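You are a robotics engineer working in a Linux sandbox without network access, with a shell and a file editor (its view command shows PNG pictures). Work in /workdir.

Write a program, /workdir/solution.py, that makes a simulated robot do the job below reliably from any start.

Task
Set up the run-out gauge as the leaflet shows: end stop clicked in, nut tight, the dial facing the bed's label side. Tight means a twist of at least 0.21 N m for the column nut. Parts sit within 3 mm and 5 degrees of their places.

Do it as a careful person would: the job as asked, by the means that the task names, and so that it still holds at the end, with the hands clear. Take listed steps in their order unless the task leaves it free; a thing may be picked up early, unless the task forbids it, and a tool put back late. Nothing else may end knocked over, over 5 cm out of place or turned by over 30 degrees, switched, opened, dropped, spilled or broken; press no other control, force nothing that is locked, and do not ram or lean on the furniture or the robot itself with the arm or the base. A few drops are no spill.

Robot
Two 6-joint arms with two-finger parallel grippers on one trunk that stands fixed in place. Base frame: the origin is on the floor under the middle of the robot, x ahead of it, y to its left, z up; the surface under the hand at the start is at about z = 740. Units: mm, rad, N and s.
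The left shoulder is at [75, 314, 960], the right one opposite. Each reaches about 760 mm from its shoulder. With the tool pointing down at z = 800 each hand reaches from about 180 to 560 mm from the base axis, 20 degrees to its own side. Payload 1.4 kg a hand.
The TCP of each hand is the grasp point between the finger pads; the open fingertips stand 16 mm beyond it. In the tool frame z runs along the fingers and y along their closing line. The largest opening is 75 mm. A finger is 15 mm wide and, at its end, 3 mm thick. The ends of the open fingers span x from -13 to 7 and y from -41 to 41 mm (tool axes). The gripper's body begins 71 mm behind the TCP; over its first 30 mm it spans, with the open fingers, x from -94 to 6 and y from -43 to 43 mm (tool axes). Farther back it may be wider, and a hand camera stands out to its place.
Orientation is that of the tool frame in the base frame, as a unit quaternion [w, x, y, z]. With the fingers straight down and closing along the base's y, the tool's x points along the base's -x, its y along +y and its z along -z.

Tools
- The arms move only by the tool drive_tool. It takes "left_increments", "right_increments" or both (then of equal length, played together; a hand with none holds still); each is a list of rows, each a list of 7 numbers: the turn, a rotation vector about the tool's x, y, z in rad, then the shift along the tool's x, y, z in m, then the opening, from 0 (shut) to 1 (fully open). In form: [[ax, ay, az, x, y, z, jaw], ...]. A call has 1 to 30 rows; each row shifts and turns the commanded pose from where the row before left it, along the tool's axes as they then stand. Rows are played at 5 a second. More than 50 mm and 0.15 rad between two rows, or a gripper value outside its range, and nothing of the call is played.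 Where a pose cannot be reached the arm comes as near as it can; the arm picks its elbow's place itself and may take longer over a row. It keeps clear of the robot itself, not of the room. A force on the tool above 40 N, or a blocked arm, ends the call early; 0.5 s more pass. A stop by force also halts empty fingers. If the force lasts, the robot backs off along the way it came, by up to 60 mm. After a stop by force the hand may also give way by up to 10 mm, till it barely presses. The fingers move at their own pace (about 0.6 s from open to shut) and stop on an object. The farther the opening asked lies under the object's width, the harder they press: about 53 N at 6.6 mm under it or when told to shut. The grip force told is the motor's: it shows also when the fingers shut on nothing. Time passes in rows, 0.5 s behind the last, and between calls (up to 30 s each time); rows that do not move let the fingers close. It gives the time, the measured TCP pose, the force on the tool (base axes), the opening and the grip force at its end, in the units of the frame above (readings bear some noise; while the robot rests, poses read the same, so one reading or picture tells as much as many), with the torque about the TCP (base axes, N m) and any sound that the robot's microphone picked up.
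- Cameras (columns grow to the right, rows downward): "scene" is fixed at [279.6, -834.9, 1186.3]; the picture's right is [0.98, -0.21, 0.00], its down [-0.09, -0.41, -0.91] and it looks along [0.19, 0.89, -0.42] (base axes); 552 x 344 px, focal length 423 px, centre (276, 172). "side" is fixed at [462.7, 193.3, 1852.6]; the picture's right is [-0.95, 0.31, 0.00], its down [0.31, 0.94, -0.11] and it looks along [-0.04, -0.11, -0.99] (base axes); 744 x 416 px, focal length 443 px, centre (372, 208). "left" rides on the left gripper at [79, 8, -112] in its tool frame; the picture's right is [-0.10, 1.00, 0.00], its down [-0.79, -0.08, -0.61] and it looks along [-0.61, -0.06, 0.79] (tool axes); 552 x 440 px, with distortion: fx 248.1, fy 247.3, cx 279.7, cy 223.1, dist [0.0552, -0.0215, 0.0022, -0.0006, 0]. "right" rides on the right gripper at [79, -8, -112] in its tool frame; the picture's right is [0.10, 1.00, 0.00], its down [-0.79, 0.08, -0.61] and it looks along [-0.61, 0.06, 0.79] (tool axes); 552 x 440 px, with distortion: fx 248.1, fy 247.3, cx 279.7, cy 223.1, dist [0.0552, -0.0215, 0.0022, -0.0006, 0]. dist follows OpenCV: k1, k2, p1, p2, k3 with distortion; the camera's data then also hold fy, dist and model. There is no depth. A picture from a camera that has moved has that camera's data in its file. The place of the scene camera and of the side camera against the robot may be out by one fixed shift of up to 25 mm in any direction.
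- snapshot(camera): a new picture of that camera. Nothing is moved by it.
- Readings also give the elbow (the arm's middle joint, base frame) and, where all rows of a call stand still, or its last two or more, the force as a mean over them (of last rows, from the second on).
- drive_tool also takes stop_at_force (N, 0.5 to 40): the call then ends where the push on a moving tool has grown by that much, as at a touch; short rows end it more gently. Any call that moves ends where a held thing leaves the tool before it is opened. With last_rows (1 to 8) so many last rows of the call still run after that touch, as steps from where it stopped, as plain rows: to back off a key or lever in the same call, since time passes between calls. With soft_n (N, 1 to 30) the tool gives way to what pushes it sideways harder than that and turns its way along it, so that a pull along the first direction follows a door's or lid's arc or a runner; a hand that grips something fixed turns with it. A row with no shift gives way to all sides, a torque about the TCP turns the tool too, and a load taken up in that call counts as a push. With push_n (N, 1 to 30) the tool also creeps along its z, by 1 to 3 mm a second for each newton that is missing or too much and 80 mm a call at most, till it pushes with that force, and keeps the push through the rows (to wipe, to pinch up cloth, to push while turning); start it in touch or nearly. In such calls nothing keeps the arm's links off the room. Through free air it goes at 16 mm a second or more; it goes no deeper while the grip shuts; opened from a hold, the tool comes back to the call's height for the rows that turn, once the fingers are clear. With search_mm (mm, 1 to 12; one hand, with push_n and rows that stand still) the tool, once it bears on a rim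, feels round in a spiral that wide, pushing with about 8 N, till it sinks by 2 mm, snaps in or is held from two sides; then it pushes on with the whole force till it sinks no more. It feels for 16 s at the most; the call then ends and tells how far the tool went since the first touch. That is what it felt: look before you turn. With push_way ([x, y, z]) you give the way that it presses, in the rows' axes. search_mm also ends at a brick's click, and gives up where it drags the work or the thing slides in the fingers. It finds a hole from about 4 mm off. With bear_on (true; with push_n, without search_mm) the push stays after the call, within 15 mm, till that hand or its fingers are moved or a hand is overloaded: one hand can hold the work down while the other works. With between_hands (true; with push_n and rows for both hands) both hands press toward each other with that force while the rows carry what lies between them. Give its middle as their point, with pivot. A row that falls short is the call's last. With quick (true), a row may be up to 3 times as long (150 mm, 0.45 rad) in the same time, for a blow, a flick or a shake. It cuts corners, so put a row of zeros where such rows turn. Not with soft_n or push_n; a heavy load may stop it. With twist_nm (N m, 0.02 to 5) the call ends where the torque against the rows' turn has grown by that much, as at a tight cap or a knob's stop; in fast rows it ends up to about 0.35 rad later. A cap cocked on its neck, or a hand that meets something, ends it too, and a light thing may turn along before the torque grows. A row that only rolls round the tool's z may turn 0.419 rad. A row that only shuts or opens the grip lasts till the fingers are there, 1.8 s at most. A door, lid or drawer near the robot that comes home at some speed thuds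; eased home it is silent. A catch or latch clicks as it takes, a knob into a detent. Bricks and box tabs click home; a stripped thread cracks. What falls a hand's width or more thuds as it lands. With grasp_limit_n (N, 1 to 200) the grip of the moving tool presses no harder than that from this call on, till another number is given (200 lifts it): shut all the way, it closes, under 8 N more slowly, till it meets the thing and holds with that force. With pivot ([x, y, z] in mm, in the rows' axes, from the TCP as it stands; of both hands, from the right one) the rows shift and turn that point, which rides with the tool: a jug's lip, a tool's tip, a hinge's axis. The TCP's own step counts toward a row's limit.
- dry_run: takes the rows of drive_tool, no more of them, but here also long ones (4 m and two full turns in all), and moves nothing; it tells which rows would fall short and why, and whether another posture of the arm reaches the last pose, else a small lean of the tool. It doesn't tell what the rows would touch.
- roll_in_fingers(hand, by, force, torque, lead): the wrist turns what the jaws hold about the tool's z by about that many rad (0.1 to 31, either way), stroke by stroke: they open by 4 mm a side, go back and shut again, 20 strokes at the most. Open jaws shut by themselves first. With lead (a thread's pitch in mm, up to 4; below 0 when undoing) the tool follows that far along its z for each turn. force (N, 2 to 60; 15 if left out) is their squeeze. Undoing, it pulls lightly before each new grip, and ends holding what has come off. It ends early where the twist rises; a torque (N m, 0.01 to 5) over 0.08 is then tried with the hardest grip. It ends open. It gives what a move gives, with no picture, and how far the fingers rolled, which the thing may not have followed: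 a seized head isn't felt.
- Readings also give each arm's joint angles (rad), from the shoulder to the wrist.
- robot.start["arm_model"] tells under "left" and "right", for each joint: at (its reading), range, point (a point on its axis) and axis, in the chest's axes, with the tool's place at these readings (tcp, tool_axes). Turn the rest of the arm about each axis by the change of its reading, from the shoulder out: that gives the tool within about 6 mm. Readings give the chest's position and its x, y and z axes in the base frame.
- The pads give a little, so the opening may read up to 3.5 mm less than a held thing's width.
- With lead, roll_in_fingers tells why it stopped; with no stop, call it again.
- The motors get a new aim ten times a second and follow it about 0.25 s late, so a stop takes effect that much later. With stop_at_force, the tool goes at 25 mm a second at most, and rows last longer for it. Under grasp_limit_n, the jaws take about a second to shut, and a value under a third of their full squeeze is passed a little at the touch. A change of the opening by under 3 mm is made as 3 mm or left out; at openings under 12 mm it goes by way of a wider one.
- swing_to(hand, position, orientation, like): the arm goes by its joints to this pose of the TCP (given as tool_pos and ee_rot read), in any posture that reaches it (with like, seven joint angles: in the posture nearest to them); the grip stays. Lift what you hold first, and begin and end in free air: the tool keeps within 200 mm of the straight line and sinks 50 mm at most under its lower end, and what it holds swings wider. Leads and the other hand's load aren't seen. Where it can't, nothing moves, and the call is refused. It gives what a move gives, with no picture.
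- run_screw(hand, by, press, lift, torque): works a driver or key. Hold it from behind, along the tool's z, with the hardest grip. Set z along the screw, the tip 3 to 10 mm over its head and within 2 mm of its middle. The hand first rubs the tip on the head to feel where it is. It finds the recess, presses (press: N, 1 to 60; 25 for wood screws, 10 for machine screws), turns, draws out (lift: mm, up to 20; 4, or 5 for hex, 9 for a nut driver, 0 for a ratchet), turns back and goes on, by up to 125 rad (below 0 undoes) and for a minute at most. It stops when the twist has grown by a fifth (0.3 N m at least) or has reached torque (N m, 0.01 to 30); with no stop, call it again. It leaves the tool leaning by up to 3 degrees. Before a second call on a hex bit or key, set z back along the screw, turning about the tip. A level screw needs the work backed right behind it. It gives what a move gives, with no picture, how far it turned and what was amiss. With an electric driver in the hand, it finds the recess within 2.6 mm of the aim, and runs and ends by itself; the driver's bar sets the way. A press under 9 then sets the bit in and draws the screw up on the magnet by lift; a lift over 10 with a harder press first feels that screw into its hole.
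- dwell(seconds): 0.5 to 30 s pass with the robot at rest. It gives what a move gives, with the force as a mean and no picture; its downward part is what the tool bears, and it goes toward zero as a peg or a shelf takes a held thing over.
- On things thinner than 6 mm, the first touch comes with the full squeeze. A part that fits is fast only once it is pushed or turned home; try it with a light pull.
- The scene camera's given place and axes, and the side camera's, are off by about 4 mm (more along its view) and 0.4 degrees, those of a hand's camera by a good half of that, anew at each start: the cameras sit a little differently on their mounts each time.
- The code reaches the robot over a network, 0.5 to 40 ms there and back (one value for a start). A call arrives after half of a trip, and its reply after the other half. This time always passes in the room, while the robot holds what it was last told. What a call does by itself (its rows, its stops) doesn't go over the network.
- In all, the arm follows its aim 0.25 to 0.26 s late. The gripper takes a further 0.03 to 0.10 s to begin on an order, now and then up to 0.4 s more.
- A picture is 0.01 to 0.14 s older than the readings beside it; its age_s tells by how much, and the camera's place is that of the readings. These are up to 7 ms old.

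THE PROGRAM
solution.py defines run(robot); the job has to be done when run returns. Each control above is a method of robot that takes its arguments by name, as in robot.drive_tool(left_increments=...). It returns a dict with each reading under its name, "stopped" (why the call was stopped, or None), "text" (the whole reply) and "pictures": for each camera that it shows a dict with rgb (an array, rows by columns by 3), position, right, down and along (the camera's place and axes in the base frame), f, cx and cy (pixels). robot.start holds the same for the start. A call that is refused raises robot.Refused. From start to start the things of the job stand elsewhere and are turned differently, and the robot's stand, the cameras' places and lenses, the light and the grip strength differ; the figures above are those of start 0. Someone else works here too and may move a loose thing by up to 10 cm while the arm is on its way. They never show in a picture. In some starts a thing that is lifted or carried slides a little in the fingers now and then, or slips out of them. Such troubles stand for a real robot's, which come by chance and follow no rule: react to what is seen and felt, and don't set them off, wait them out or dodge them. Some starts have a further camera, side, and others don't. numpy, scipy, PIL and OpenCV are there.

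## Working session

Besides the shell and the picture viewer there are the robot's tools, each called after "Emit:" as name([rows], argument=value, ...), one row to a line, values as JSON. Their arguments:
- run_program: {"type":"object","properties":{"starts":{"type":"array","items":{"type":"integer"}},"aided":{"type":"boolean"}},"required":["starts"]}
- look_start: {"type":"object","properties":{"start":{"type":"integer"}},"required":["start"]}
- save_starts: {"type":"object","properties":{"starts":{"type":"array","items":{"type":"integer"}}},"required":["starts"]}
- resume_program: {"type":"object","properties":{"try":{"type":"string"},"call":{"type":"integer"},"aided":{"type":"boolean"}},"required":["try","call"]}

Start 0 reads:
time: 0.0
left_tool_pos: [229.7, 500.3, 990.2]
left_ee_rot: [-0.001, -0.002, 1.0, 0.009]
left_contact_force: [-0.8, 0.4, 1.1]
left_torque: [0.04, 0.01, -0.03]
left_grip_width: 75.1
left_finger_force: 0.0
left_joint angles: [-0.747, 0.07, 0.0, 1.714, 1.347, 1.585, -0.742]
left_elbow: [87.9, 325.9, 1223.0]
right_tool_pos: [320.0, -95.3, 960.9]
right_ee_rot: [0.001, -0.002, 1.0, -0.003]
right_contact_force: [0.0, -0.5, 0.2]
right_torque: [-0.01, -0.03, -0.02]
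right_grip_width: 75.1
right_finger_force: 0.0
right_joint angles: [0.595, 0.368, 0.0, 1.463, 1.312, 1.576, 0.592]
right_elbow: [154.9, -235.9, 1206.1]
chest position: [0.0, 0.0, 960.0]
chest axes: [[1.0, -0.0002, 0.0], [0.0002, 1.0, 0.0], [0.0, 0.0, 1.0]]
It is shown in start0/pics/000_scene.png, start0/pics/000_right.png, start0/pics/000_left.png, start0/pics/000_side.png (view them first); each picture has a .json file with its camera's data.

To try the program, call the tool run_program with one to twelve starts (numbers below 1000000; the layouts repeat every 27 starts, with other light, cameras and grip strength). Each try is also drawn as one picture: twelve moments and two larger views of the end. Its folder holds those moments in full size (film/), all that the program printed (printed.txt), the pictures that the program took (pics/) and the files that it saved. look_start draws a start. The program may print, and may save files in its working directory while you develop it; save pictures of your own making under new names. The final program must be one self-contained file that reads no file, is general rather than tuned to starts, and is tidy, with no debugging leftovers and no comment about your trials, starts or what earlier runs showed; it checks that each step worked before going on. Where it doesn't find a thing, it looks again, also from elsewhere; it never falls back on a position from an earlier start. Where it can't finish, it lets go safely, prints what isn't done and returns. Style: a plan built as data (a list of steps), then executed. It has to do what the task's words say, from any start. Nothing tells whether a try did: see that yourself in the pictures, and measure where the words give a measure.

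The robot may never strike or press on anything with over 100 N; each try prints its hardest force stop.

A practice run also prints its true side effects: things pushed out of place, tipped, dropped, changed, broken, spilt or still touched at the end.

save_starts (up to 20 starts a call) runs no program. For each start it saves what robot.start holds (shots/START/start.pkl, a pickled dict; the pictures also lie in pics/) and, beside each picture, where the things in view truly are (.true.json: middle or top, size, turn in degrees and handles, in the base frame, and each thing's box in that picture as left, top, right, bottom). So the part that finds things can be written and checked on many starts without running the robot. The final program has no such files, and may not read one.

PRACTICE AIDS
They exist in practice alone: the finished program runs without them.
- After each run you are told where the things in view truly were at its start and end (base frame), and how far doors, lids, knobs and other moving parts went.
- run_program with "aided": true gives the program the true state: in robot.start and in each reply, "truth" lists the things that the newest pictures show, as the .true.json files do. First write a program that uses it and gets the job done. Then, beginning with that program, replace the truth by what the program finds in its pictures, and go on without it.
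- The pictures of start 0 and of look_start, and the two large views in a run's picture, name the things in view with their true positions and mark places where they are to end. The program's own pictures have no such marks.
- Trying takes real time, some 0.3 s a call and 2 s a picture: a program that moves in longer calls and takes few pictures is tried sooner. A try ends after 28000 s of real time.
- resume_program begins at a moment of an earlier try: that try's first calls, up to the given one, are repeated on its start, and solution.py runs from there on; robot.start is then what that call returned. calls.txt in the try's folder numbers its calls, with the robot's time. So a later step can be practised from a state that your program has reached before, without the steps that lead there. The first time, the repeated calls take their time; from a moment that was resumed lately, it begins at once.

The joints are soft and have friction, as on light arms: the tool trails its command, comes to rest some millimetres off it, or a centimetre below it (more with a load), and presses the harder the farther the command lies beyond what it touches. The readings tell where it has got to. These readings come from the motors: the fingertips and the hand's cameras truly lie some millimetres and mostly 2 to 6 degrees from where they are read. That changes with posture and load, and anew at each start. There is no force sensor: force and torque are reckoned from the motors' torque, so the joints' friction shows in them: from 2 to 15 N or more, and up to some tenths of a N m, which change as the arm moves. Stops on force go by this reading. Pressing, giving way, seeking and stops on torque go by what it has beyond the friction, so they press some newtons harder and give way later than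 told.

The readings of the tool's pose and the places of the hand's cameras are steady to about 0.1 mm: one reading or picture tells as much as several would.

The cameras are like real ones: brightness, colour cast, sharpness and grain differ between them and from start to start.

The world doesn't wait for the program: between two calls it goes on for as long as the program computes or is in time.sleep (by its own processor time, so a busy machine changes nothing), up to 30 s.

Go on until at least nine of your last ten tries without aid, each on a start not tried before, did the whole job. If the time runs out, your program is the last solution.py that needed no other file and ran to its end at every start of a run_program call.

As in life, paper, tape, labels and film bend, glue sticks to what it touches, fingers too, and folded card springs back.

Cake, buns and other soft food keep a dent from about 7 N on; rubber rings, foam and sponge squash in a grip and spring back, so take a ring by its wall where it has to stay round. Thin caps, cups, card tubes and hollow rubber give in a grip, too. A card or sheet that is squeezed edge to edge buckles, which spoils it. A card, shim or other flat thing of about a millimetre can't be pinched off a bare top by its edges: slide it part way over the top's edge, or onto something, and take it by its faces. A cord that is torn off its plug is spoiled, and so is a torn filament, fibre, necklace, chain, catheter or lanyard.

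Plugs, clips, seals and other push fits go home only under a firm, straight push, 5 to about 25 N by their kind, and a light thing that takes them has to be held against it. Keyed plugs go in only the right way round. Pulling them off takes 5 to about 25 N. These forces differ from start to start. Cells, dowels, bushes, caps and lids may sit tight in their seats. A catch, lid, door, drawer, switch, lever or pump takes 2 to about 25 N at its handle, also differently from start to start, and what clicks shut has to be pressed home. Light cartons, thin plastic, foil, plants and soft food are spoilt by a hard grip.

```bash
cd /workdir; ls -laR . | head -50; for f in start0/pics/*.json; do echo $f; cat $f; echo; done; nproc; free -g; python3 -V
```

```text
.:
total 16
drwxr-xr-x  4 agent agent 4096 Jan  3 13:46 .
drwxr-xr-x 22 root  root  4096 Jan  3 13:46 ..
drwxr-xr-x  2 agent agent 4096 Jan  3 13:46 pics
drwxr-xr-x  3 agent agent 4096 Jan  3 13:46 start0

./pics:
total 8
drwxr-xr-x 2 agent agent 4096 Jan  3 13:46 .
drwxr-xr-x 4 agent agent 4096 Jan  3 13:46 ..

./start0:
total 12
drwxr-xr-x 3 agent agent 4096 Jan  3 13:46 .
drwxr-xr-x 4 agent agent 4096 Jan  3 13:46 ..
drwxr-xr-x 2 agent agent 4096 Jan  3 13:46 pics

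./start0/pics:
total 1344
drwxr-xr-x 2 agent agent   4096 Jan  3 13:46 .
drwxr-xr-x 3 agent agent   4096 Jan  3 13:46 ..
-rw-r--r-- 1 agent agent    274 Jan  1  1970 000_left.json
-rw-r--r-- 1 agent agent 326460 Jan  1  1970 000_left.png
-rw-r--r-- 1 agent agent    274 Jan  1  1970 000_right.json
-rw-r--r-- 1 agent agent 291369 Jan  1  1970 000_right.png
-rw-r--r-- 1 agent agent    194 Jan  1  1970 000_scene.json
-rw-r--r-- 1 agent agent 267021 Jan  1  1970 000_scene.png
-rw-r--r-- 1 agent agent    194 Jan  1  1970 000_side.json
-rw-r--r-- 1 agent agent 455674 Jan  1  1970 000_side.png
start0/pics/000_left.json
{"position": [151.5, 505.5, 1102.7], "right": [0.0924, 0.9956, 0.0177], "down": [0.7886, -0.0841, 0.609], "along": [0.6079, -0.0424, -0.793], "f": 248.1, "cx": 279.7, "cy": 223.1, "fy": 247.3, "dist": [0.0552, -0.0215, 0.0022, -0.0006, 0], "model": "radial", "age_s": 0.052}
start0/pics/000_right.json
{"position": [240.1, -102.9, 1071.9], "right": [-0.0999, 0.995, -0.005], "down": [0.7862, 0.082, 0.6125], "along": [0.6098, 0.0573, -0.7904], "f": 248.1, "cx": 279.7, "cy": 223.1, "fy": 247.3, "dist": [0.0552, -0.0215, 0.0022, -0.0006, 0], "model": "radial", "age_s": 0.042}
start0/pics/000_scene.json
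{"position": [279.6, -834.9, 1186.3], "right": [0.9783, -0.207, 0.0], "down": [-0.0861, -0.407, -0.9094], "along": [0.1882, 0.8897, -0.416], "f": 423.0, "cx": 276.0, "cy": 172.0, "age_s": 0.045}
start0/pics/000_side.json
{"position": [462.7, 193.3, 1852.6], "right": [-0.9511, 0.309, 0.0], "down": [0.307, 0.9448, -0.1145], "along": [-0.0354, -0.1089, -0.9934], "f": 443.3, "cx": 372.0, "cy": 208.0, "age_s": 0.036}
2
               total        used        free      shared  buff/cache   available
Mem:               3           0           3           0           0           3
Swap:              0           0           0
Python 3.13.15
```

View /workdir/start0/pics/000_scene.png

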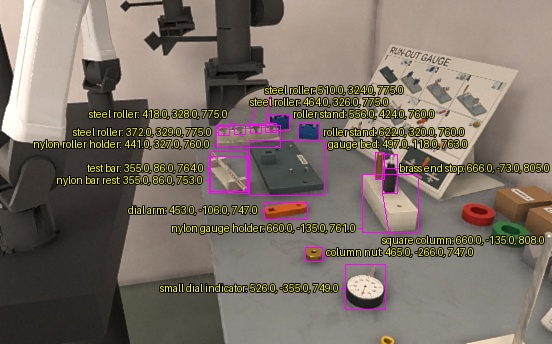

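View /workdir/start0/pics/000_right.png

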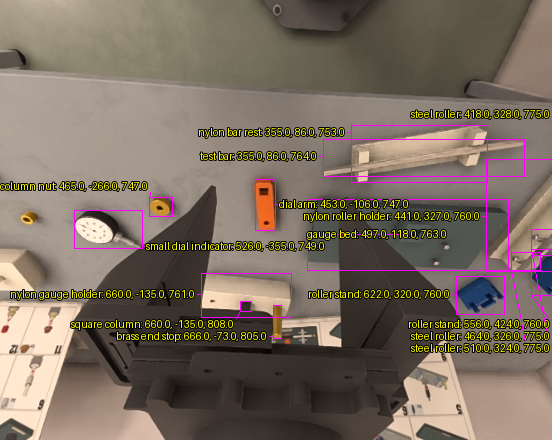

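View /workdir/start0/pics/000_left.png

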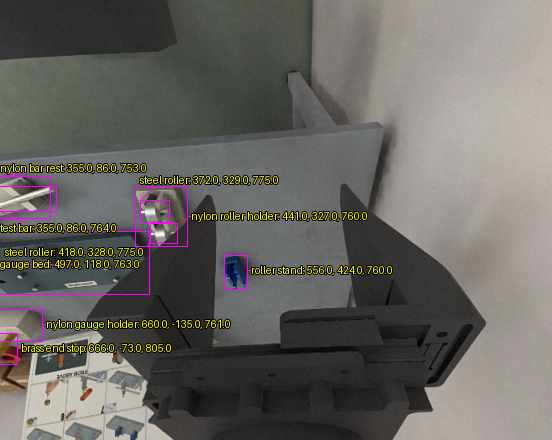

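View /workdir/start0/pics/000_side.png

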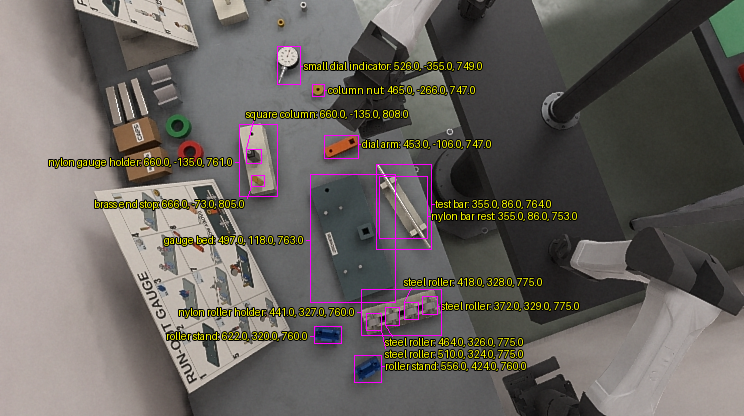

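Emit:
save_starts(starts=[0,1,2,3,4,5,6,7,8,9,10,11,12,13,14,15,16,17,18,19])

```text
shots/0: start.pkl, pics/000_scene.true.json, pics/000_right.true.json, pics/000_left.true.json, pics/000_side.true.json
shots/1: start.pkl, pics/000_scene.true.json, pics/000_right.true.json, pics/000_left.true.json, pics/000_side.true.json
shots/2: start.pkl, pics/000_scene.true.json, pics/000_right.true.json, pics/000_left.true.json, pics/000_side.true.json
shots/3: start.pkl, pics/000_scene.true.json, pics/000_right.true.json, pics/000_left.true.json, pics/000_side.true.json
shots/4: start.pkl, pics/000_scene.true.json, pics/000_right.true.json, pics/000_left.true.json, pics/000_side.true.json
shots/5: start.pkl, pics/000_scene.true.json, pics/000_right.true.json, pics/000_left.true.json, pics/000_side.true.json
shots/6: start.pkl, pics/000_scene.true.json, pics/000_right.true.json, pics/000_left.true.json, pics/000_side.true.json
shots/7: start.pkl, pics/000_scene.true.json, pics/000_right.true.json, pics/000_left.true.json, pics/000_side.true.json
shots/8: start.pkl, pics/000_scene.true.json, pics/000_right.true.json, pics/000_left.true.json, pics/000_side.true.json
shots/9: start.pkl, pics/000_scene.true.json, pics/000_right.true.json, pics/000_left.true.json, pics/000_side.true.json
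shots/10: start.pkl, pics/000_scene.true.json, pics/000_right.true.json, pics/000_left.true.json, pics/000_side.true.json
shots/11: start.pkl, pics/000_scene.true.json, pics/000_right.true.json, pics/000_left.true.json, pics/000_side.true.json
shots/12: start.pkl, pics/000_scene.true.json, pics/000_right.true.json, pics/000_left.true.json, pics/000_side.true.json
shots/13: start.pkl, pics/000_scene.true.json, pics/000_right.true.json, pics/000_left.true.json, pics/000_side.true.json
shots/14: start.pkl, pics/000_scene.true.json, pics/000_right.true.json, pics/000_left.true.json, pics/000_side.true.json
shots/15: start.pkl, pics/000_scene.true.json, pics/000_right.true.json, pics/000_left.true.json, pics/000_side.true.json
shots/16: start.pkl, pics/000_scene.true.json, pics/000_right.true.json, pics/000_left.true.json, pics/000_side.true.json
shots/17: start.pkl, pics/000_scene.true.json, pics/000_right.true.json, pics/000_left.true.json, pics/000_side.true.json
shots/18: start.pkl, pics/000_scene.true.json, pics/000_right.true.json, pics/000_left.true.json, pics/000_side.true.json
shots/19: start.pkl, pics/000_scene.true.json, pics/000_right.true.json, pics/000_left.true.json, pics/000_side.true.json
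```

```bash
cd /workdir; ls -R shots | head -40; cat shots/0/pics/*side*.true.json; pip list 2>/dev/null
```

```text
shots:
0
1
10
11
12
13
14
15
16
17
18
19
2
3
4
5
6
7
8
9

shots/0:
pics
start.pkl

shots/0/pics:
000_left.json
000_left.png
000_left.true.json
000_right.json
000_right.png
000_right.true.json
000_scene.json
000_scene.png
000_scene.true.json
000_side.json
000_side.png
000_side.true.json

{"time_s": 0.0, "things": [{"name": "gauge bed", "centre": [497.0, 118.0, 763.0], "size": [290.0, 124.0, 46.0], "yaw": 91.0, "tilt": 0, "foot_top_z": [740.0, 786.0], "box": [310, 174, 395, 302]}, {"name": "roller stand", "centre": [622.0, 320.0, 760.0], "size": [27.0, 58.0, 41.0], "yaw": -115.0, "tilt": 0, "foot_top_z": [740.0, 781.0], "box": [314, 326, 341, 343]}, {"name": "roller stand", "centre": [556.0, 424.0, 760.0], "size": [27.0, 58.0, 41.0], "yaw": 101.0, "tilt": 0, "foot_top_z": [740.0, 781.0], "box": [354, 355, 381, 382]}, {"name": "steel roller", "centre": [372.0, 329.0, 775.0], "size": [40.0, 32.0, 32.0], "yaw": -92.0, "tilt": 0, "foot_top_z": [759.0, 791.0], "box": [422, 296, 437, 314]}, {"name": "steel roller", "centre": [418.0, 328.0, 775.0], "size": [40.0, 32.0, 32.0], "yaw": -92.0, "tilt": 0, "foot_top_z": [759.0, 791.0], "box": [404, 302, 418, 319]}, {"name": "steel roller", "centre": [464.0, 326.0, 775.0], "size": [40.0, 32.0, 32.0], "yaw": -92.0, "tilt": 0, "foot_top_z": [759.0, 791.0], "box": [385, 307, 399, 325]}, {"name": "steel roller", "centre": [510.0, 324.0, 775.0], "size": [40.0, 32.0, 32.0], "yaw": -92.0, "tilt": 0, "foot_top_z": [759.0, 791.0], "box": [366, 313, 381, 330]}, {"name": "square column", "centre": [660.0, -135.0, 808.0], "size": [19.0, 19.0, 106.0], "yaw": -96.0, "tilt": 0, "foot_top_z": [755.0, 861.0], "box": [246, 149, 261, 163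]}, {"name": "test bar", "centre": [355.0, 86.0, 764.0], "size": [240.0, 9.0, 9.0], "yaw": -76.0, "tilt": 0, "foot_top_z": [760.0, 769.0], "box": [376, 164, 431, 249]}, {"name": "dial arm", "centre": [453.0, -106.0, 747.0], "size": [26.0, 86.0, 14.0], "yaw": 96.0, "tilt": 0, "foot_top_z": [740.0, 754.0], "box": [324, 135, 358, 158]}, {"name": "small dial indicator", "centre": [526.0, -355.0, 749.0], "size": [55.0, 18.0, 99.0], "yaw": 144.0, "tilt": 90, "foot_top_z": [740.0, 758.0], "box": [277, 46, 300, 84]}, {"name": "brass end stop", "centre": [666.0, -73.0, 805.0], "size": [15.0, 15.0, 70.0], "yaw": -96.0, "tilt": 0, "foot_top_z": [770.0, 840.0], "box": [251, 175, 264, 186]}, {"name": "column nut", "centre": [465.0, -266.0, 747.0], "size": [28.0, 28.0, 14.0], "yaw": 81.0, "tilt": 0, "foot_top_z": [740.0, 754.0], "box": [312, 84, 324, 96]}, {"name": "nylon bar rest", "centre": [355.0, 86.0, 753.0], "size": [156.0, 44.0, 26.0], "yaw": -76.0, "tilt": 0, "foot_top_z": [740.0, 766.0], "box": [379, 176, 427, 238]}, {"name": "nylon roller holder", "centre": [441.0, 327.0, 760.0], "size": [60.0, 184.0, 41.0], "yaw": -92.0, "tilt": 0, "foot_top_z": [740.0, 781.0], "box": [361, 289, 441, 335]}, {"name": "nylon gauge holder", "centre": [660.0, -135.0, 761.0], "size": [168.0, 56.0, 42.0], "yaw": -96.0, "tilt": 0, "foot_top_z": [740.0, 782.0], "box": [239, 124, 277, 196]}]}
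```

Emit:
save_starts(starts=[20,21,22,23,24,25,26,27,28,29,30,31,32,33,34,35,36,37,38,39])

```text
shots/20: start.pkl, pics/000_scene.true.json, pics/000_right.true.json, pics/000_left.true.json, pics/000_side.true.json
shots/21: start.pkl, pics/000_scene.true.json, pics/000_right.true.json, pics/000_left.true.json, pics/000_side.true.json
shots/22: start.pkl, pics/000_scene.true.json, pics/000_right.true.json, pics/000_left.true.json, pics/000_side.true.json
shots/23: start.pkl, pics/000_scene.true.json, pics/000_right.true.json, pics/000_left.true.json, pics/000_side.true.json
shots/24: start.pkl, pics/000_scene.true.json, pics/000_right.true.json, pics/000_left.true.json, pics/000_side.true.json
shots/25: start.pkl, pics/000_scene.true.json, pics/000_right.true.json, pics/000_left.true.json, pics/000_side.true.json
shots/26: start.pkl, pics/000_scene.true.json, pics/000_right.true.json, pics/000_left.true.json, pics/000_side.true.json
shots/27: start.pkl, pics/000_scene.true.json, pics/000_right.true.json, pics/000_left.true.json, pics/000_side.true.json
shots/28: start.pkl, pics/000_scene.true.json, pics/000_right.true.json, pics/000_left.true.json, pics/000_side.true.json
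shots/29: start.pkl, pics/000_scene.true.json, pics/000_right.true.json, pics/000_left.true.json, pics/000_side.true.json
shots/30: start.pkl, pics/000_scene.true.json, pics/000_right.true.json, pics/000_left.true.json, pics/000_side.true.json
shots/31: start.pkl, pics/000_scene.true.json, pics/000_right.true.json, pics/000_left.true.json, pics/000_side.true.json
shots/32: start.pkl, pics/000_scene.true.json, pics/000_right.true.json, pics/000_left.true.json, pics/000_side.true.json
shots/33: start.pkl, pics/000_scene.true.json, pics/000_right.true.json, pics/000_left.true.json, pics/000_side.true.json
shots/34: start.pkl, pics/000_scene.true.json, pics/000_right.true.json, pics/000_left.true.json, pics/000_side.true.json
shots/35: start.pkl, pics/000_scene.true.json, pics/000_right.true.json, pics/000_left.true.json, pics/000_side.true.json
shots/36: start.pkl, pics/000_scene.true.json, pics/000_right.true.json, pics/000_left.true.json, pics/000_side.true.json
shots/37: start.pkl, pics/000_scene.true.json, pics/000_right.true.json, pics/000_left.true.json, pics/000_side.true.json
shots/38: start.pkl, pics/000_scene.true.json, pics/000_right.true.json, pics/000_left.true.json, pics/000_side.true.json
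shots/39: start.pkl, pics/000_scene.true.json, pics/000_right.true.json, pics/000_left.true.json, pics/000_side.true.json
```

```bash
cd /workdir; python3 -c "
import pickle, numpy as np
d=pickle.load(open('shots/0/start.pkl','rb'))
for k,v in d.items():
    if k=='pictures':
        for c,p in v.items(): print(c,{a:(b.shape if hasattr(b,'shape') else b) for a,b in p.items()})
    else: print(k,v)
"
python3 -c "
import cv2, scipy, numpy, PIL; print(cv2.__version__, scipy.__version__, numpy.__version__, PIL.__version__)"
python3 -c "import matplotlib" ; python3 -c "import torch"; python3 -c "import sklearn"; python3 -c "import numba"; which gcc g++ cc
mkdir -p v; python3 -c "
import cv2
for c in ['scene','side','left','right']:
    im=cv2.imread(f'shots/0/pics/000_{c}.png'); cv2.imwrite(f'v/s0_{c}.png',cv2.resize(im,None,fx=2.5,fy=2.5,interpolation=cv2.INTER_CUBIC))
"
```

```text
stopped None
text time: 0.0
left_tool_pos: [229.7, 500.3, 990.2]
left_ee_rot: [-0.001, -0.002, 1.0, 0.009]
left_contact_force: [-0.8, 0.4, 1.1]
left_torque: [0.04, 0.01, -0.03]
left_grip_width: 75.1
left_finger_force: 0.0
left_joint angles: [-0.747, 0.07, 0.0, 1.714, 1.347, 1.585, -0.742]
left_elbow: [87.9, 325.9, 1223.0]
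right_tool_pos: [320.0, -95.3, 960.9]
right_ee_rot: [0.001, -0.002, 1.0, -0.003]
right_contact_force: [0.0, -0.5, 0.2]
right_torque: [-0.01, -0.03, -0.02]
right_grip_width: 75.1
right_finger_force: 0.0
right_joint angles: [0.595, 0.368, 0.0, 1.463, 1.312, 1.576, 0.592]
right_elbow: [154.9, -235.9, 1206.1]
chest position: [0.0, 0.0, 960.0]
chest axes: [[1.0, -0.0002, 0.0], [0.0002, 1.0, 0.0], [0.0, 0.0, 1.0]]
time 0.0
left_tool_pos [229.7, 500.3, 990.2]
left_ee_rot [-0.001, -0.002, 1.0, 0.009]
left_contact_force [-0.8, 0.4, 1.1]
left_torque [0.04, 0.01, -0.03]
left_grip_width 75.1
left_finger_force 0.0
left_joint angles [-0.747, 0.07, 0.0, 1.714, 1.347, 1.585, -0.742]
left_elbow [87.9, 325.9, 1223.0]
right_tool_pos [320.0, -95.3, 960.9]
right_ee_rot [0.001, -0.002, 1.0, -0.003]
right_contact_force [0.0, -0.5, 0.2]
right_torque [-0.01, -0.03, -0.02]
right_grip_width 75.1
right_finger_force 0.0
right_joint angles [0.595, 0.368, 0.0, 1.463, 1.312, 1.576, 0.592]
right_elbow [154.9, -235.9, 1206.1]
chest position [0.0, 0.0, 960.0]
chest axes [[1.0, -0.0002, 0.0], [0.0002, 1.0, 0.0], [0.0, 0.0, 1.0]]
scene {'position': (3,), 'right': (3,), 'down': (3,), 'along': (3,), 'f': 423.0, 'cx': 276.0, 'cy': 172.0, 'age_s': 0.045, 'rgb': (344, 552, 3)}
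right {'position': (3,), 'right': (3,), 'down': (3,), 'along': (3,), 'f': 248.1, 'cx': 279.7, 'cy': 223.1, 'fy': 247.3, 'dist': (5,), 'model': 'radial', 'age_s': 0.042, 'rgb': (440, 552, 3)}
left {'position': (3,), 'right': (3,), 'down': (3,), 'along': (3,), 'f': 248.1, 'cx': 279.7, 'cy': 223.1, 'fy': 247.3, 'dist': (5,), 'model': 'radial', 'age_s': 0.052, 'rgb': (440, 552, 3)}
side {'position': (3,), 'right': (3,), 'down': (3,), 'along': (3,), 'f': 443.3, 'cx': 372.0, 'cy': 208.0, 'age_s': 0.036, 'rgb': (416, 744, 3)}
arm_model {'left': {'at': [-0.74648, 0.06981, 0.0, 1.71374, 1.34774, 1.58528, -0.74107], 'range': [[-2.58309, 3.01942], [-1.53589, 2.05949], [0.0, 0.0], [0.03491, 3.05433], [-1.53589, 1.53589], [0.03491, 3.10669], [-2.05949, 2.05949]], 'point': [[60.0, 300.0, -40.9], [74.7, 313.6, 0.0], [74.7, 313.6, 0.0], [88.2, 326.1, 263.4], [273.3, 497.3, 270.3], [302.8, 524.7, 196.7], [273.8, 498.5, 161.0]], 'axis': [[0.0, 0.0, -1.0], [-0.6791, 0.734, 0.0], [0.0, 0.0, 0.0], [-0.6791, 0.734, 0.0], [-0.6791, 0.734, 0.0], [0.734, 0.6791, 0.0104], [0.0022, -0.0176, 0.9998]], 'slides': [False, False, False, False, False, False, False], 'tcp': [229.5, 500.5, 30.1], 'tool_axes': [[-1.0, -0.0055, 0.0021], [-0.0055, 0.9998, 0.0176], [-0.0022, 0.0176, -0.9998]]}, 'right': {'at': [0.59481, 0.36792, 0.0, 1.46346, 1.31231, 1.57568, 0.59167], 'range': [[-2.58309, 3.01942], [-1.53589, 2.05949], [0.0, 0.0], [0.03491, 3.05433], [-1.53589, 1.53589], [0.03491, 3.10669], [-2.05949, 2.05949]], 'point': [[60.0, -300.0, -40.9], [76.6, -288.8, 0.0], [76.6, -288.8, 0.0], [155.2, -235.6, 246.3], [364.1, -94.2, 241.2], [396.7, -72.2, 167.1], [364.0, -94.5, 131.9]], 'axis': [[0.0, 0.0, 1.0], [-0.5604, 0.8283, 0.0], [0.0, 0.0, 0.0], [-0.5604, 0.8283, 0.0], [-0.5604, 0.8283, 0.0], [-0.8283, -0.5604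, 0.0022], [0.0009, -0.0052, -1.0]], 'slides': [False, False, False, False, False, False, False], 'tcp': [320.1, -95.4, 0.8], 'tool_axes': [[-1.0, -0.0032, -0.0009], [-0.0032, 1.0, -0.0052], [0.0009, -0.0052, -1.0]]}}
4.12.0 1.16.1 2.3.5 12.3.0Traceback (most recent call last):
  File "<string>", line 1, in <module>
    import matplotlib
ModuleNotFoundError: No module named 'matplotlib'
Traceback (most recent call last):
  File "<string>", line 1, in <module>
    import torch
ModuleNotFoundError: No module named 'torch'
Traceback (most recent call last):
  File "<string>", line 1, in <module>
    import sklearn
ModuleNotFoundError: No module named 'sklearn'
Traceback (most recent call last):
  File "<string>", line 1, in <module>
    import numba
ModuleNotFoundError: No module named 'numba'
which: no gcc in (/usr/local/sbin:/usr/local/bin:/usr/sbin:/usr/bin:/sbin:/bin)
which: no g++ in (/usr/local/sbin:/usr/local/bin:/usr/sbin:/usr/bin:/sbin:/bin)
which: no cc in (/usr/local/sbin:/usr/local/bin:/usr/sbin:/usr/bin:/sbin:/bin)
```

View /workdir/v/s0_scene.png

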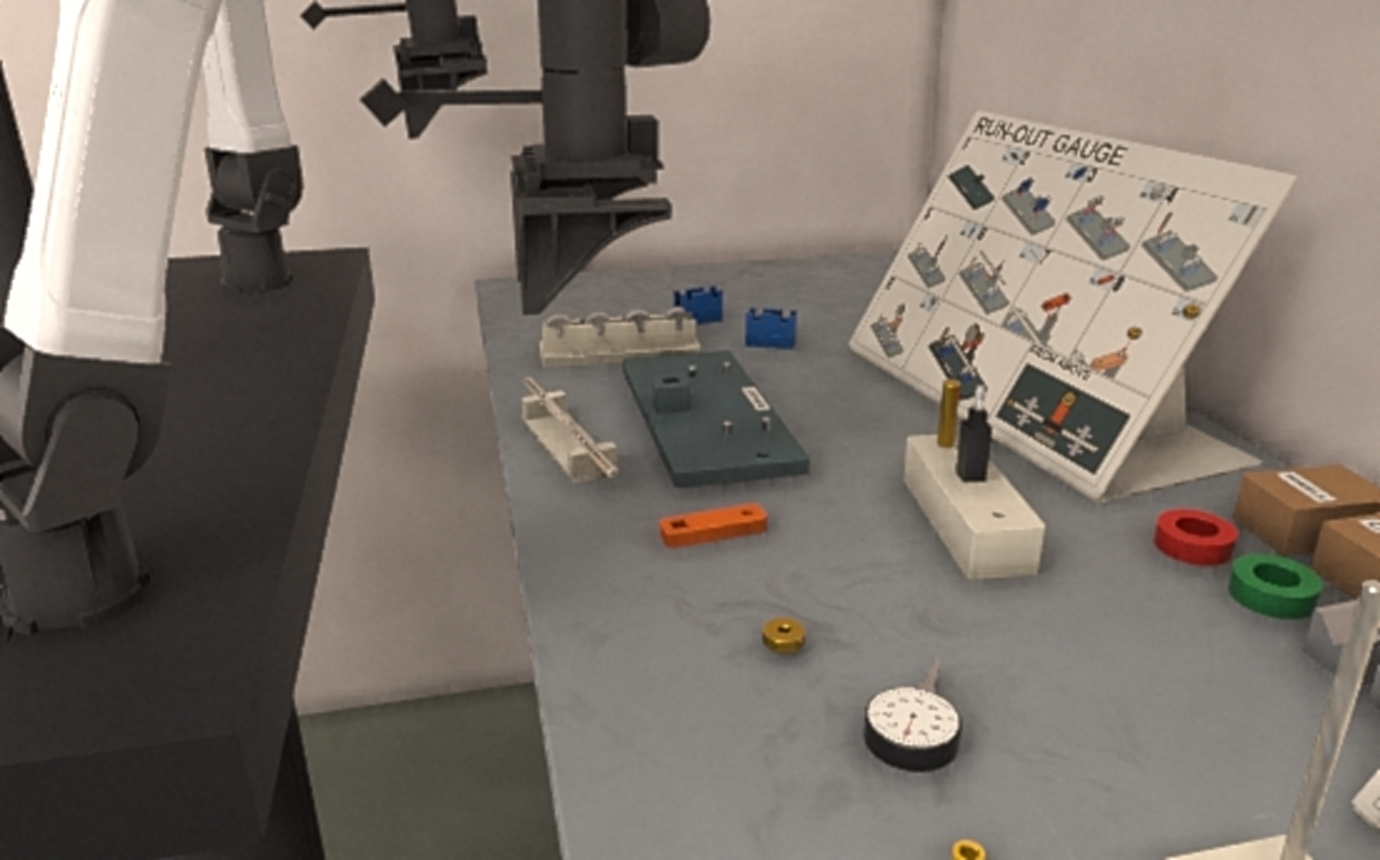

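View /workdir/v/s0_side.png

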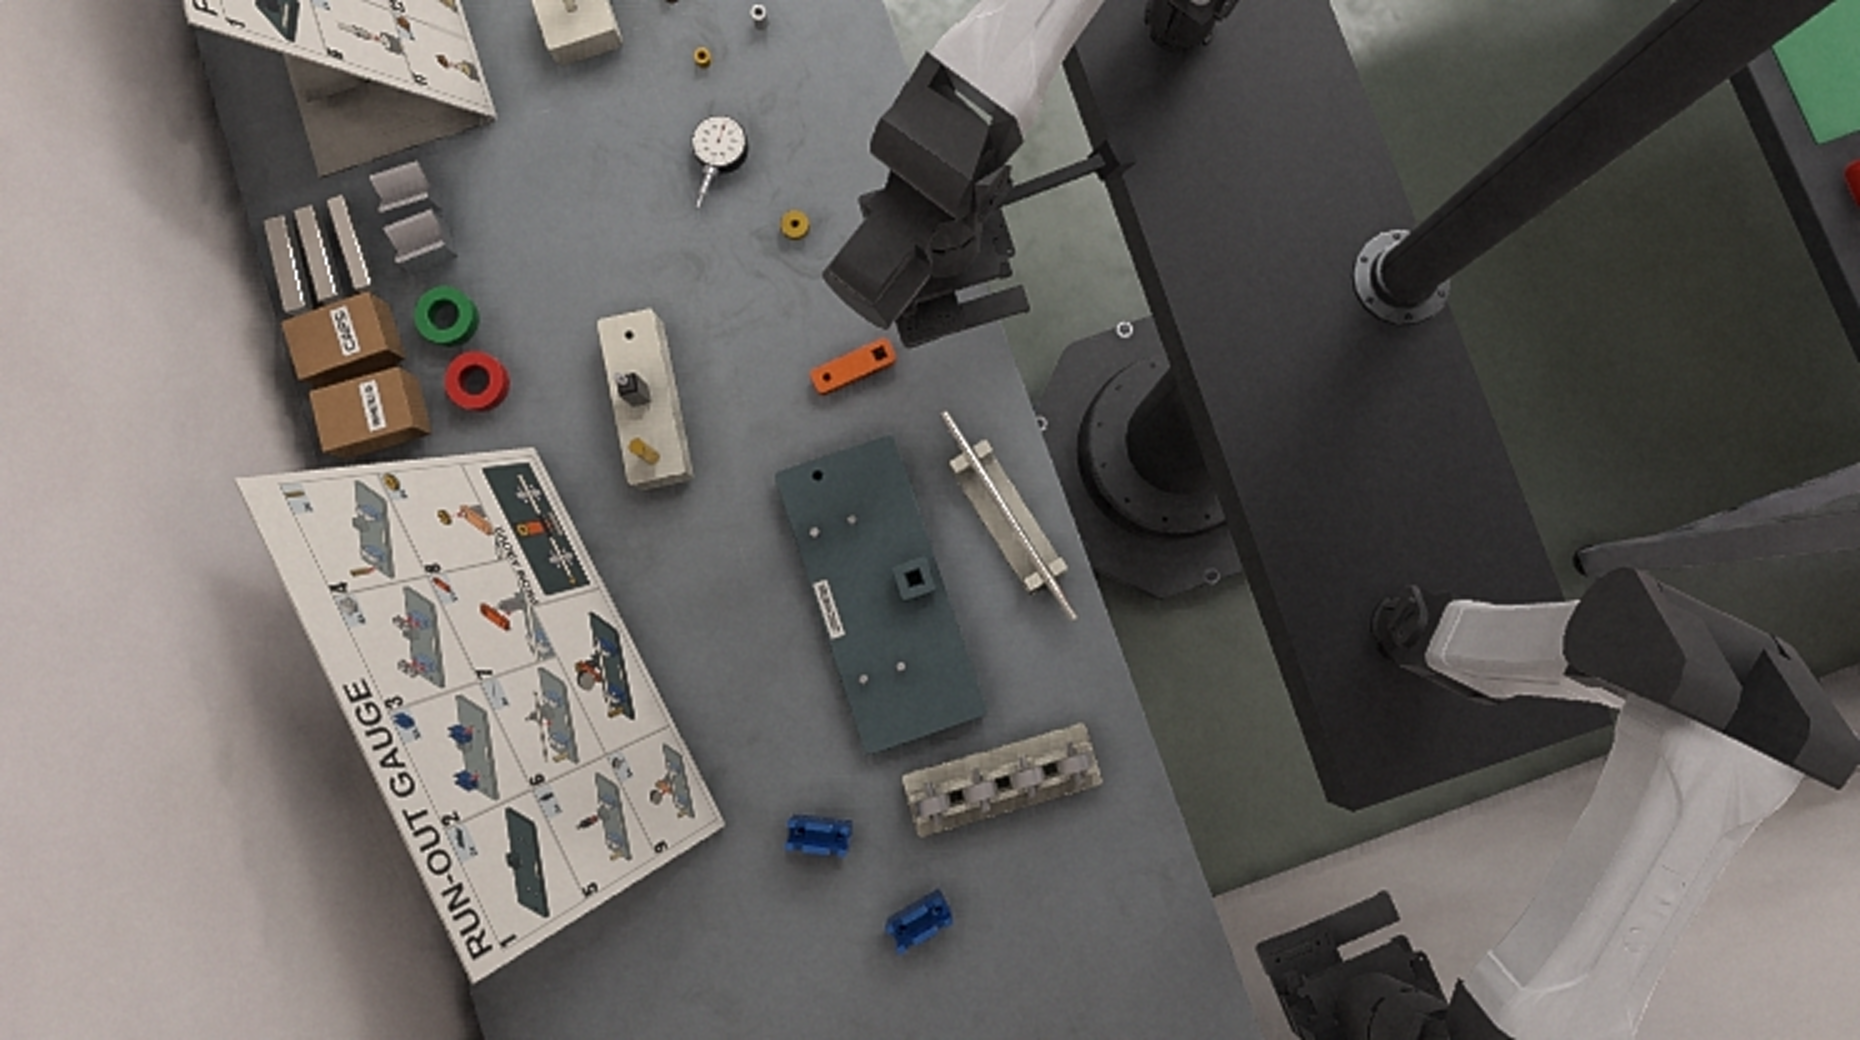

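```bash
cd /workdir; cat > tools_truth.py <<'E'
import json,glob,sys
def truth(s):
    T={}
    L=[]
    for f in sorted(glob.glob(f'shots/{s}/pics/*.true.json')):
        for t in json.load(open(f))['things']:
            k=(t['name'],tuple(t['centre']))
            if k not in T: T[k]=t; L.append(t)
    return L
if __name__=='__main__':
  for s in range(0,30):
    L=truth(s)
    print('---',s)
    for t in sorted(L,key=lambda t:t['name']): print('  ',t['name'],t['centre'],t['size'],t['yaw'],t['tilt'])
E
python3 tools_truth.py | head -120
```

```text
--- 0
   brass end stop [666.0, -73.0, 805.0] [15.0, 15.0, 70.0] -96.0 0
   column nut [465.0, -266.0, 747.0] [28.0, 28.0, 14.0] 81.0 0
   dial arm [453.0, -106.0, 747.0] [26.0, 86.0, 14.0] 96.0 0
   gauge bed [497.0, 118.0, 763.0] [290.0, 124.0, 46.0] 91.0 0
   nylon bar rest [355.0, 86.0, 753.0] [156.0, 44.0, 26.0] -76.0 0
   nylon gauge holder [660.0, -135.0, 761.0] [168.0, 56.0, 42.0] -96.0 0
   nylon roller holder [441.0, 327.0, 760.0] [60.0, 184.0, 41.0] -92.0 0
   roller stand [622.0, 320.0, 760.0] [27.0, 58.0, 41.0] -115.0 0
   roller stand [556.0, 424.0, 760.0] [27.0, 58.0, 41.0] 101.0 0
   small dial indicator [526.0, -355.0, 749.0] [55.0, 18.0, 99.0] 144.0 90
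   square column [660.0, -135.0, 808.0] [19.0, 19.0, 106.0] -96.0 0
   steel roller [372.0, 329.0, 775.0] [40.0, 32.0, 32.0] -92.0 0
   steel roller [418.0, 328.0, 775.0] [40.0, 32.0, 32.0] -92.0 0
   steel roller [464.0, 326.0, 775.0] [40.0, 32.0, 32.0] -92.0 0
   steel roller [510.0, 324.0, 775.0] [40.0, 32.0, 32.0] -92.0 0
   test bar [355.0, 86.0, 764.0] [240.0, 9.0, 9.0] -76.0 0
--- 1
   brass end stop [574.0, -261.0, 805.0] [15.0, 15.0, 70.0] -87.0 0
   column nut [418.0, -306.0, 747.0] [28.0, 28.0, 14.0] 24.0 0
   dial arm [501.0, -282.0, 747.0] [26.0, 86.0, 14.0] -20.0 0
   gauge bed [492.0, 10.0, 763.0] [290.0, 124.0, 46.0] -75.0 0
   nylon bar rest [331.0, -70.0, 753.0] [156.0, 44.0, 26.0] -62.0 0
   nylon gauge holder [576.0, -323.0, 761.0] [168.0, 56.0, 42.0] -87.0 0
   nylon roller holder [519.0, 223.0, 760.0] [60.0, 184.0, 41.0] -93.0 0
   roller stand [367.0, 344.0, 760.0] [27.0, 58.0, 41.0] 126.0 0
   roller stand [575.0, 335.0, 760.0] [27.0, 58.0, 41.0] -137.0 0
   small dial indicator [653.0, -210.0, 749.0] [55.0, 18.0, 99.0] 13.0 90
   square column [576.0, -323.0, 808.0] [19.0, 19.0, 106.0] -87.0 0
   steel roller [450.0, 227.0, 775.0] [40.0, 32.0, 32.0] -93.0 0
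   steel roller [496.0, 224.0, 775.0] [40.0, 32.0, 32.0] -93.0 0
   steel roller [542.0, 221.0, 775.0] [40.0, 32.0, 32.0] -93.0 0
   steel roller [588.0, 219.0, 775.0] [40.0, 32.0, 32.0] -93.0 0
   test bar [331.0, -70.0, 764.0] [240.0, 9.0, 9.0] -62.0 0
--- 2
   brass end stop [531.0, -338.0, 805.0] [15.0, 15.0, 70.0] -90.0 0
   column nut [383.0, -207.0, 747.0] [28.0, 28.0, 14.0] 2.0 0
   dial arm [416.0, -372.0, 747.0] [26.0, 86.0, 14.0] -140.0 0
   gauge bed [507.0, -101.0, 763.0] [290.0, 124.0, 46.0] -91.0 0
   nylon bar rest [371.0, 34.0, 753.0] [156.0, 44.0, 26.0] -83.0 0
   nylon gauge holder [531.0, -400.0, 761.0] [168.0, 56.0, 42.0] -90.0 0
   roller stand [591.0, 257.0, 760.0] [27.0, 58.0, 41.0] 142.0 0
   roller stand [434.0, 323.0, 760.0] [27.0, 58.0, 41.0] -45.0 0
   small dial indicator [626.0, -157.0, 749.0] [55.0, 18.0, 99.0] -171.0 90
   square column [531.0, -400.0, 808.0] [19.0, 19.0, 106.0] -90.0 0
   steel roller [526.0, 157.0, 775.0] [40.0, 32.0, 32.0] -117.0 0
   steel roller [567.0, 136.0, 775.0] [40.0, 32.0, 32.0] -117.0 0
   steel roller [607.0, 115.0, 775.0] [40.0, 32.0, 32.0] -117.0 0
   steel roller [648.0, 93.0, 775.0] [40.0, 32.0, 32.0] -117.0 0
   test bar [371.0, 34.0, 764.0] [240.0, 9.0, 9.0] -83.0 0
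--- 3
   brass end stop [525.0, -146.0, 805.0] [15.0, 15.0, 70.0] -70.0 0
   column nut [300.0, -125.0, 747.0] [28.0, 28.0, 14.0] 82.0 0
   dial arm [354.0, -113.0, 747.0] [26.0, 86.0, 14.0] -175.0 0
   gauge bed [443.0, 79.0, 763.0] [290.0, 124.0, 46.0] -81.0 0
   nylon bar rest [306.0, 61.0, 753.0] [156.0, 44.0, 26.0] -85.0 0
   nylon gauge holder [546.0, -205.0, 761.0] [168.0, 56.0, 42.0] -70.0 0
   nylon roller holder [480.0, 293.0, 760.0] [60.0, 184.0, 41.0] -81.0 0
   roller stand [481.0, 448.0, 760.0] [27.0, 58.0, 41.0] -8.0 0
   roller stand [293.0, 236.0, 760.0] [27.0, 58.0, 41.0] -113.0 0
   small dial indicator [416.0, -209.0, 749.0] [55.0, 18.0, 99.0] -116.0 90
   square column [546.0, -205.0, 808.0] [19.0, 19.0, 106.0] -70.0 0
   steel roller [412.0, 282.0, 775.0] [40.0, 32.0, 32.0] -81.0 0
   steel roller [458.0, 290.0, 775.0] [40.0, 32.0, 32.0] -81.0 0
   steel roller [503.0, 297.0, 775.0] [40.0, 32.0, 32.0] -81.0 0
   steel roller [548.0, 305.0, 775.0] [40.0, 32.0, 32.0] -81.0 0
   test bar [306.0, 61.0, 764.0] [240.0, 9.0, 9.0] -85.0 0
--- 4
   brass end stop [678.0, -131.0, 805.0] [15.0, 15.0, 70.0] -73.0 0
   column nut [442.0, -199.0, 747.0] [28.0, 28.0, 14.0] -163.0 0
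   dial arm [413.0, -101.0, 747.0] [26.0, 86.0, 14.0] -58.0 0
   gauge bed [553.0, 86.0, 763.0] [290.0, 124.0, 46.0] -72.0 0
   long spacer [521.0, -473.0, 751.0] [16.0, 16.0, 22.0] -84.0 0
   long spacer [529.0, -543.0, 751.0] [16.0, 16.0, 22.0] -84.0 0
   roller stand [365.0, 334.0, 760.0] [27.0, 58.0, 41.0] -77.0 0
   roller stand [379.0, 433.0, 760.0] [27.0, 58.0, 41.0] 5.0 0
   short spacer [589.0, -446.0, 746.0] [16.0, 16.0, 12.0] -84.0 0
   small dial indicator [631.0, -327.0, 749.0] [55.0, 18.0, 99.0] -89.0 90
   square column [696.0, -190.0, 808.0] [19.0, 19.0, 106.0] -73.0 0
   steel roller [495.0, 329.0, 775.0] [40.0, 32.0, 32.0] -57.0 0
   steel roller [534.0, 355.0, 775.0] [40.0, 32.0, 32.0] -57.0 0
   steel roller [572.0, 380.0, 775.0] [40.0, 32.0, 32.0] -57.0 0
   steel roller [611.0, 405.0, 775.0] [40.0, 32.0, 32.0] -57.0 0
   test bar [383.0, 175.0, 764.0] [240.0, 9.0, 9.0] -88.0 0
--- 5
   brass end stop [511.0, -94.0, 805.0] [15.0, 15.0, 70.0] -113.0 0
   column nut [350.0, 1.0, 747.0] [28.0, 28.0, 14.0] 90.0 0
   dial arm [624.0, -321.0, 747.0] [26.0, 86.0, 14.0] -148.0 0
   gauge bed [531.0, 152.0, 763.0] [290.0, 124.0, 46.0] 79.0 0
   nylon bar rest [350.0, 162.0, 753.0] [156.0, 44.0, 26.0] -74.0 0
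   nylon gauge holder [487.0, -151.0, 761.0] [168.0, 56.0, 42.0] -113.0 0
   nylon roller holder [491.0, 402.0, 760.0] [60.0, 184.0, 41.0] -85.0 0
   roller stand [313.0, 351.0, 760.0] [27.0, 58.0, 41.0] -97.0 0
   roller stand [450.0, 513.0, 760.0] [27.0, 58.0, 41.0] 19.0 0
   small dial indicator [344.0, -226.0, 749.0] [55.0, 18.0, 99.0] -70.0 90
   square column [487.0, -151.0, 808.0] [19.0, 19.0, 106.0] -113.0 0
   steel roller [423.0, 396.0, 775.0] [40.0, 32.0, 32.0] -85.0 0
   steel roller [469.0, 400.0, 775.0] [40.0, 32.0, 32.0] -85.0 0
   steel roller [514.0, 403.0, 775.0] [40.0, 32.0, 32.0] -85.0 0
   steel roller [560.0, 407.0, 775.0] [40.0, 32.0, 32.0] -85.0 0
   test bar [350.0, 162.0, 764.0] [240.0, 9.0, 9.0] -74.0 0
--- 6
   brass end stop [560.0, -247.0, 805.0] [15.0, 15.0, 70.0] -93.0 0
   column nut [673.0, -337.0, 747.0] [28.0, 28.0, 14.0] 20.0 0
   dial arm [475.0, -269.0, 747.0] [26.0, 86.0, 14.0] 162.0 0
   gauge bed [458.0, -13.0, 763.0] [290.0, 124.0, 46.0] -96.0 0
   long spacer [364.0, -585.0, 751.0] [16.0, 16.0, 22.0] -93.0 0
   long spacer [360.0, -655.0, 751.0] [16.0, 16.0, 22.0] -93.0 0
   roller stand [499.0, 334.0, 760.0] [27.0, 58.0, 41.0] 59.0 0
   roller stand [414.0, 320.0, 760.0] [27.0, 58.0, 41.0] 97.0 0
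   short spacer [434.0, -568.0, 746.0] [16.0, 16.0, 12.0] -93.0 0
   small dial indicator [605.0, -150.0, 749.0] [55.0, 18.0, 99.0] 90.0 90
   square column [557.0, -309.0, 808.0] [19.0, 19.0, 106.0] -93.0 0
   steel roller [406.0, 232.0, 775.0] [40.0, 32.0, 32.0] -105.0 0
   steel roller [451.0, 220.0, 775.0] [40.0, 32.0, 32.0] -105.0 0
   steel roller [495.0, 208.0, 775.0] [40.0, 32.0, 32.0] -105.0 0
   steel roller [540.0, 196.0, 775.0] [40.0, 32.0, 32.0] -105.0 0
   test bar [335.0, 40.0, 764.0] [240.0, 9.0, 9.0] -90.0 0
--- 7
   brass end stop [603.0, -222.0, 805.0] [15.0, 15.0, 70.0] -73.0 0Traceback (most recent call last):
  File "/workdir/tools_truth.py", line 14, in <module>
    for t in sorted(L,key=lambda t:t['name']): print('  ',t['name'],t['centre'],t['size'],t['yaw'],t['tilt'])
                                               ~~~~~^^^^^^^^^^^^^^^^^^^^^^^^^^^^^^^^^^^^^^^^^^^^^^^^^^^^^^^^^
BrokenPipeError: [Errno 32] Broken pipe
```

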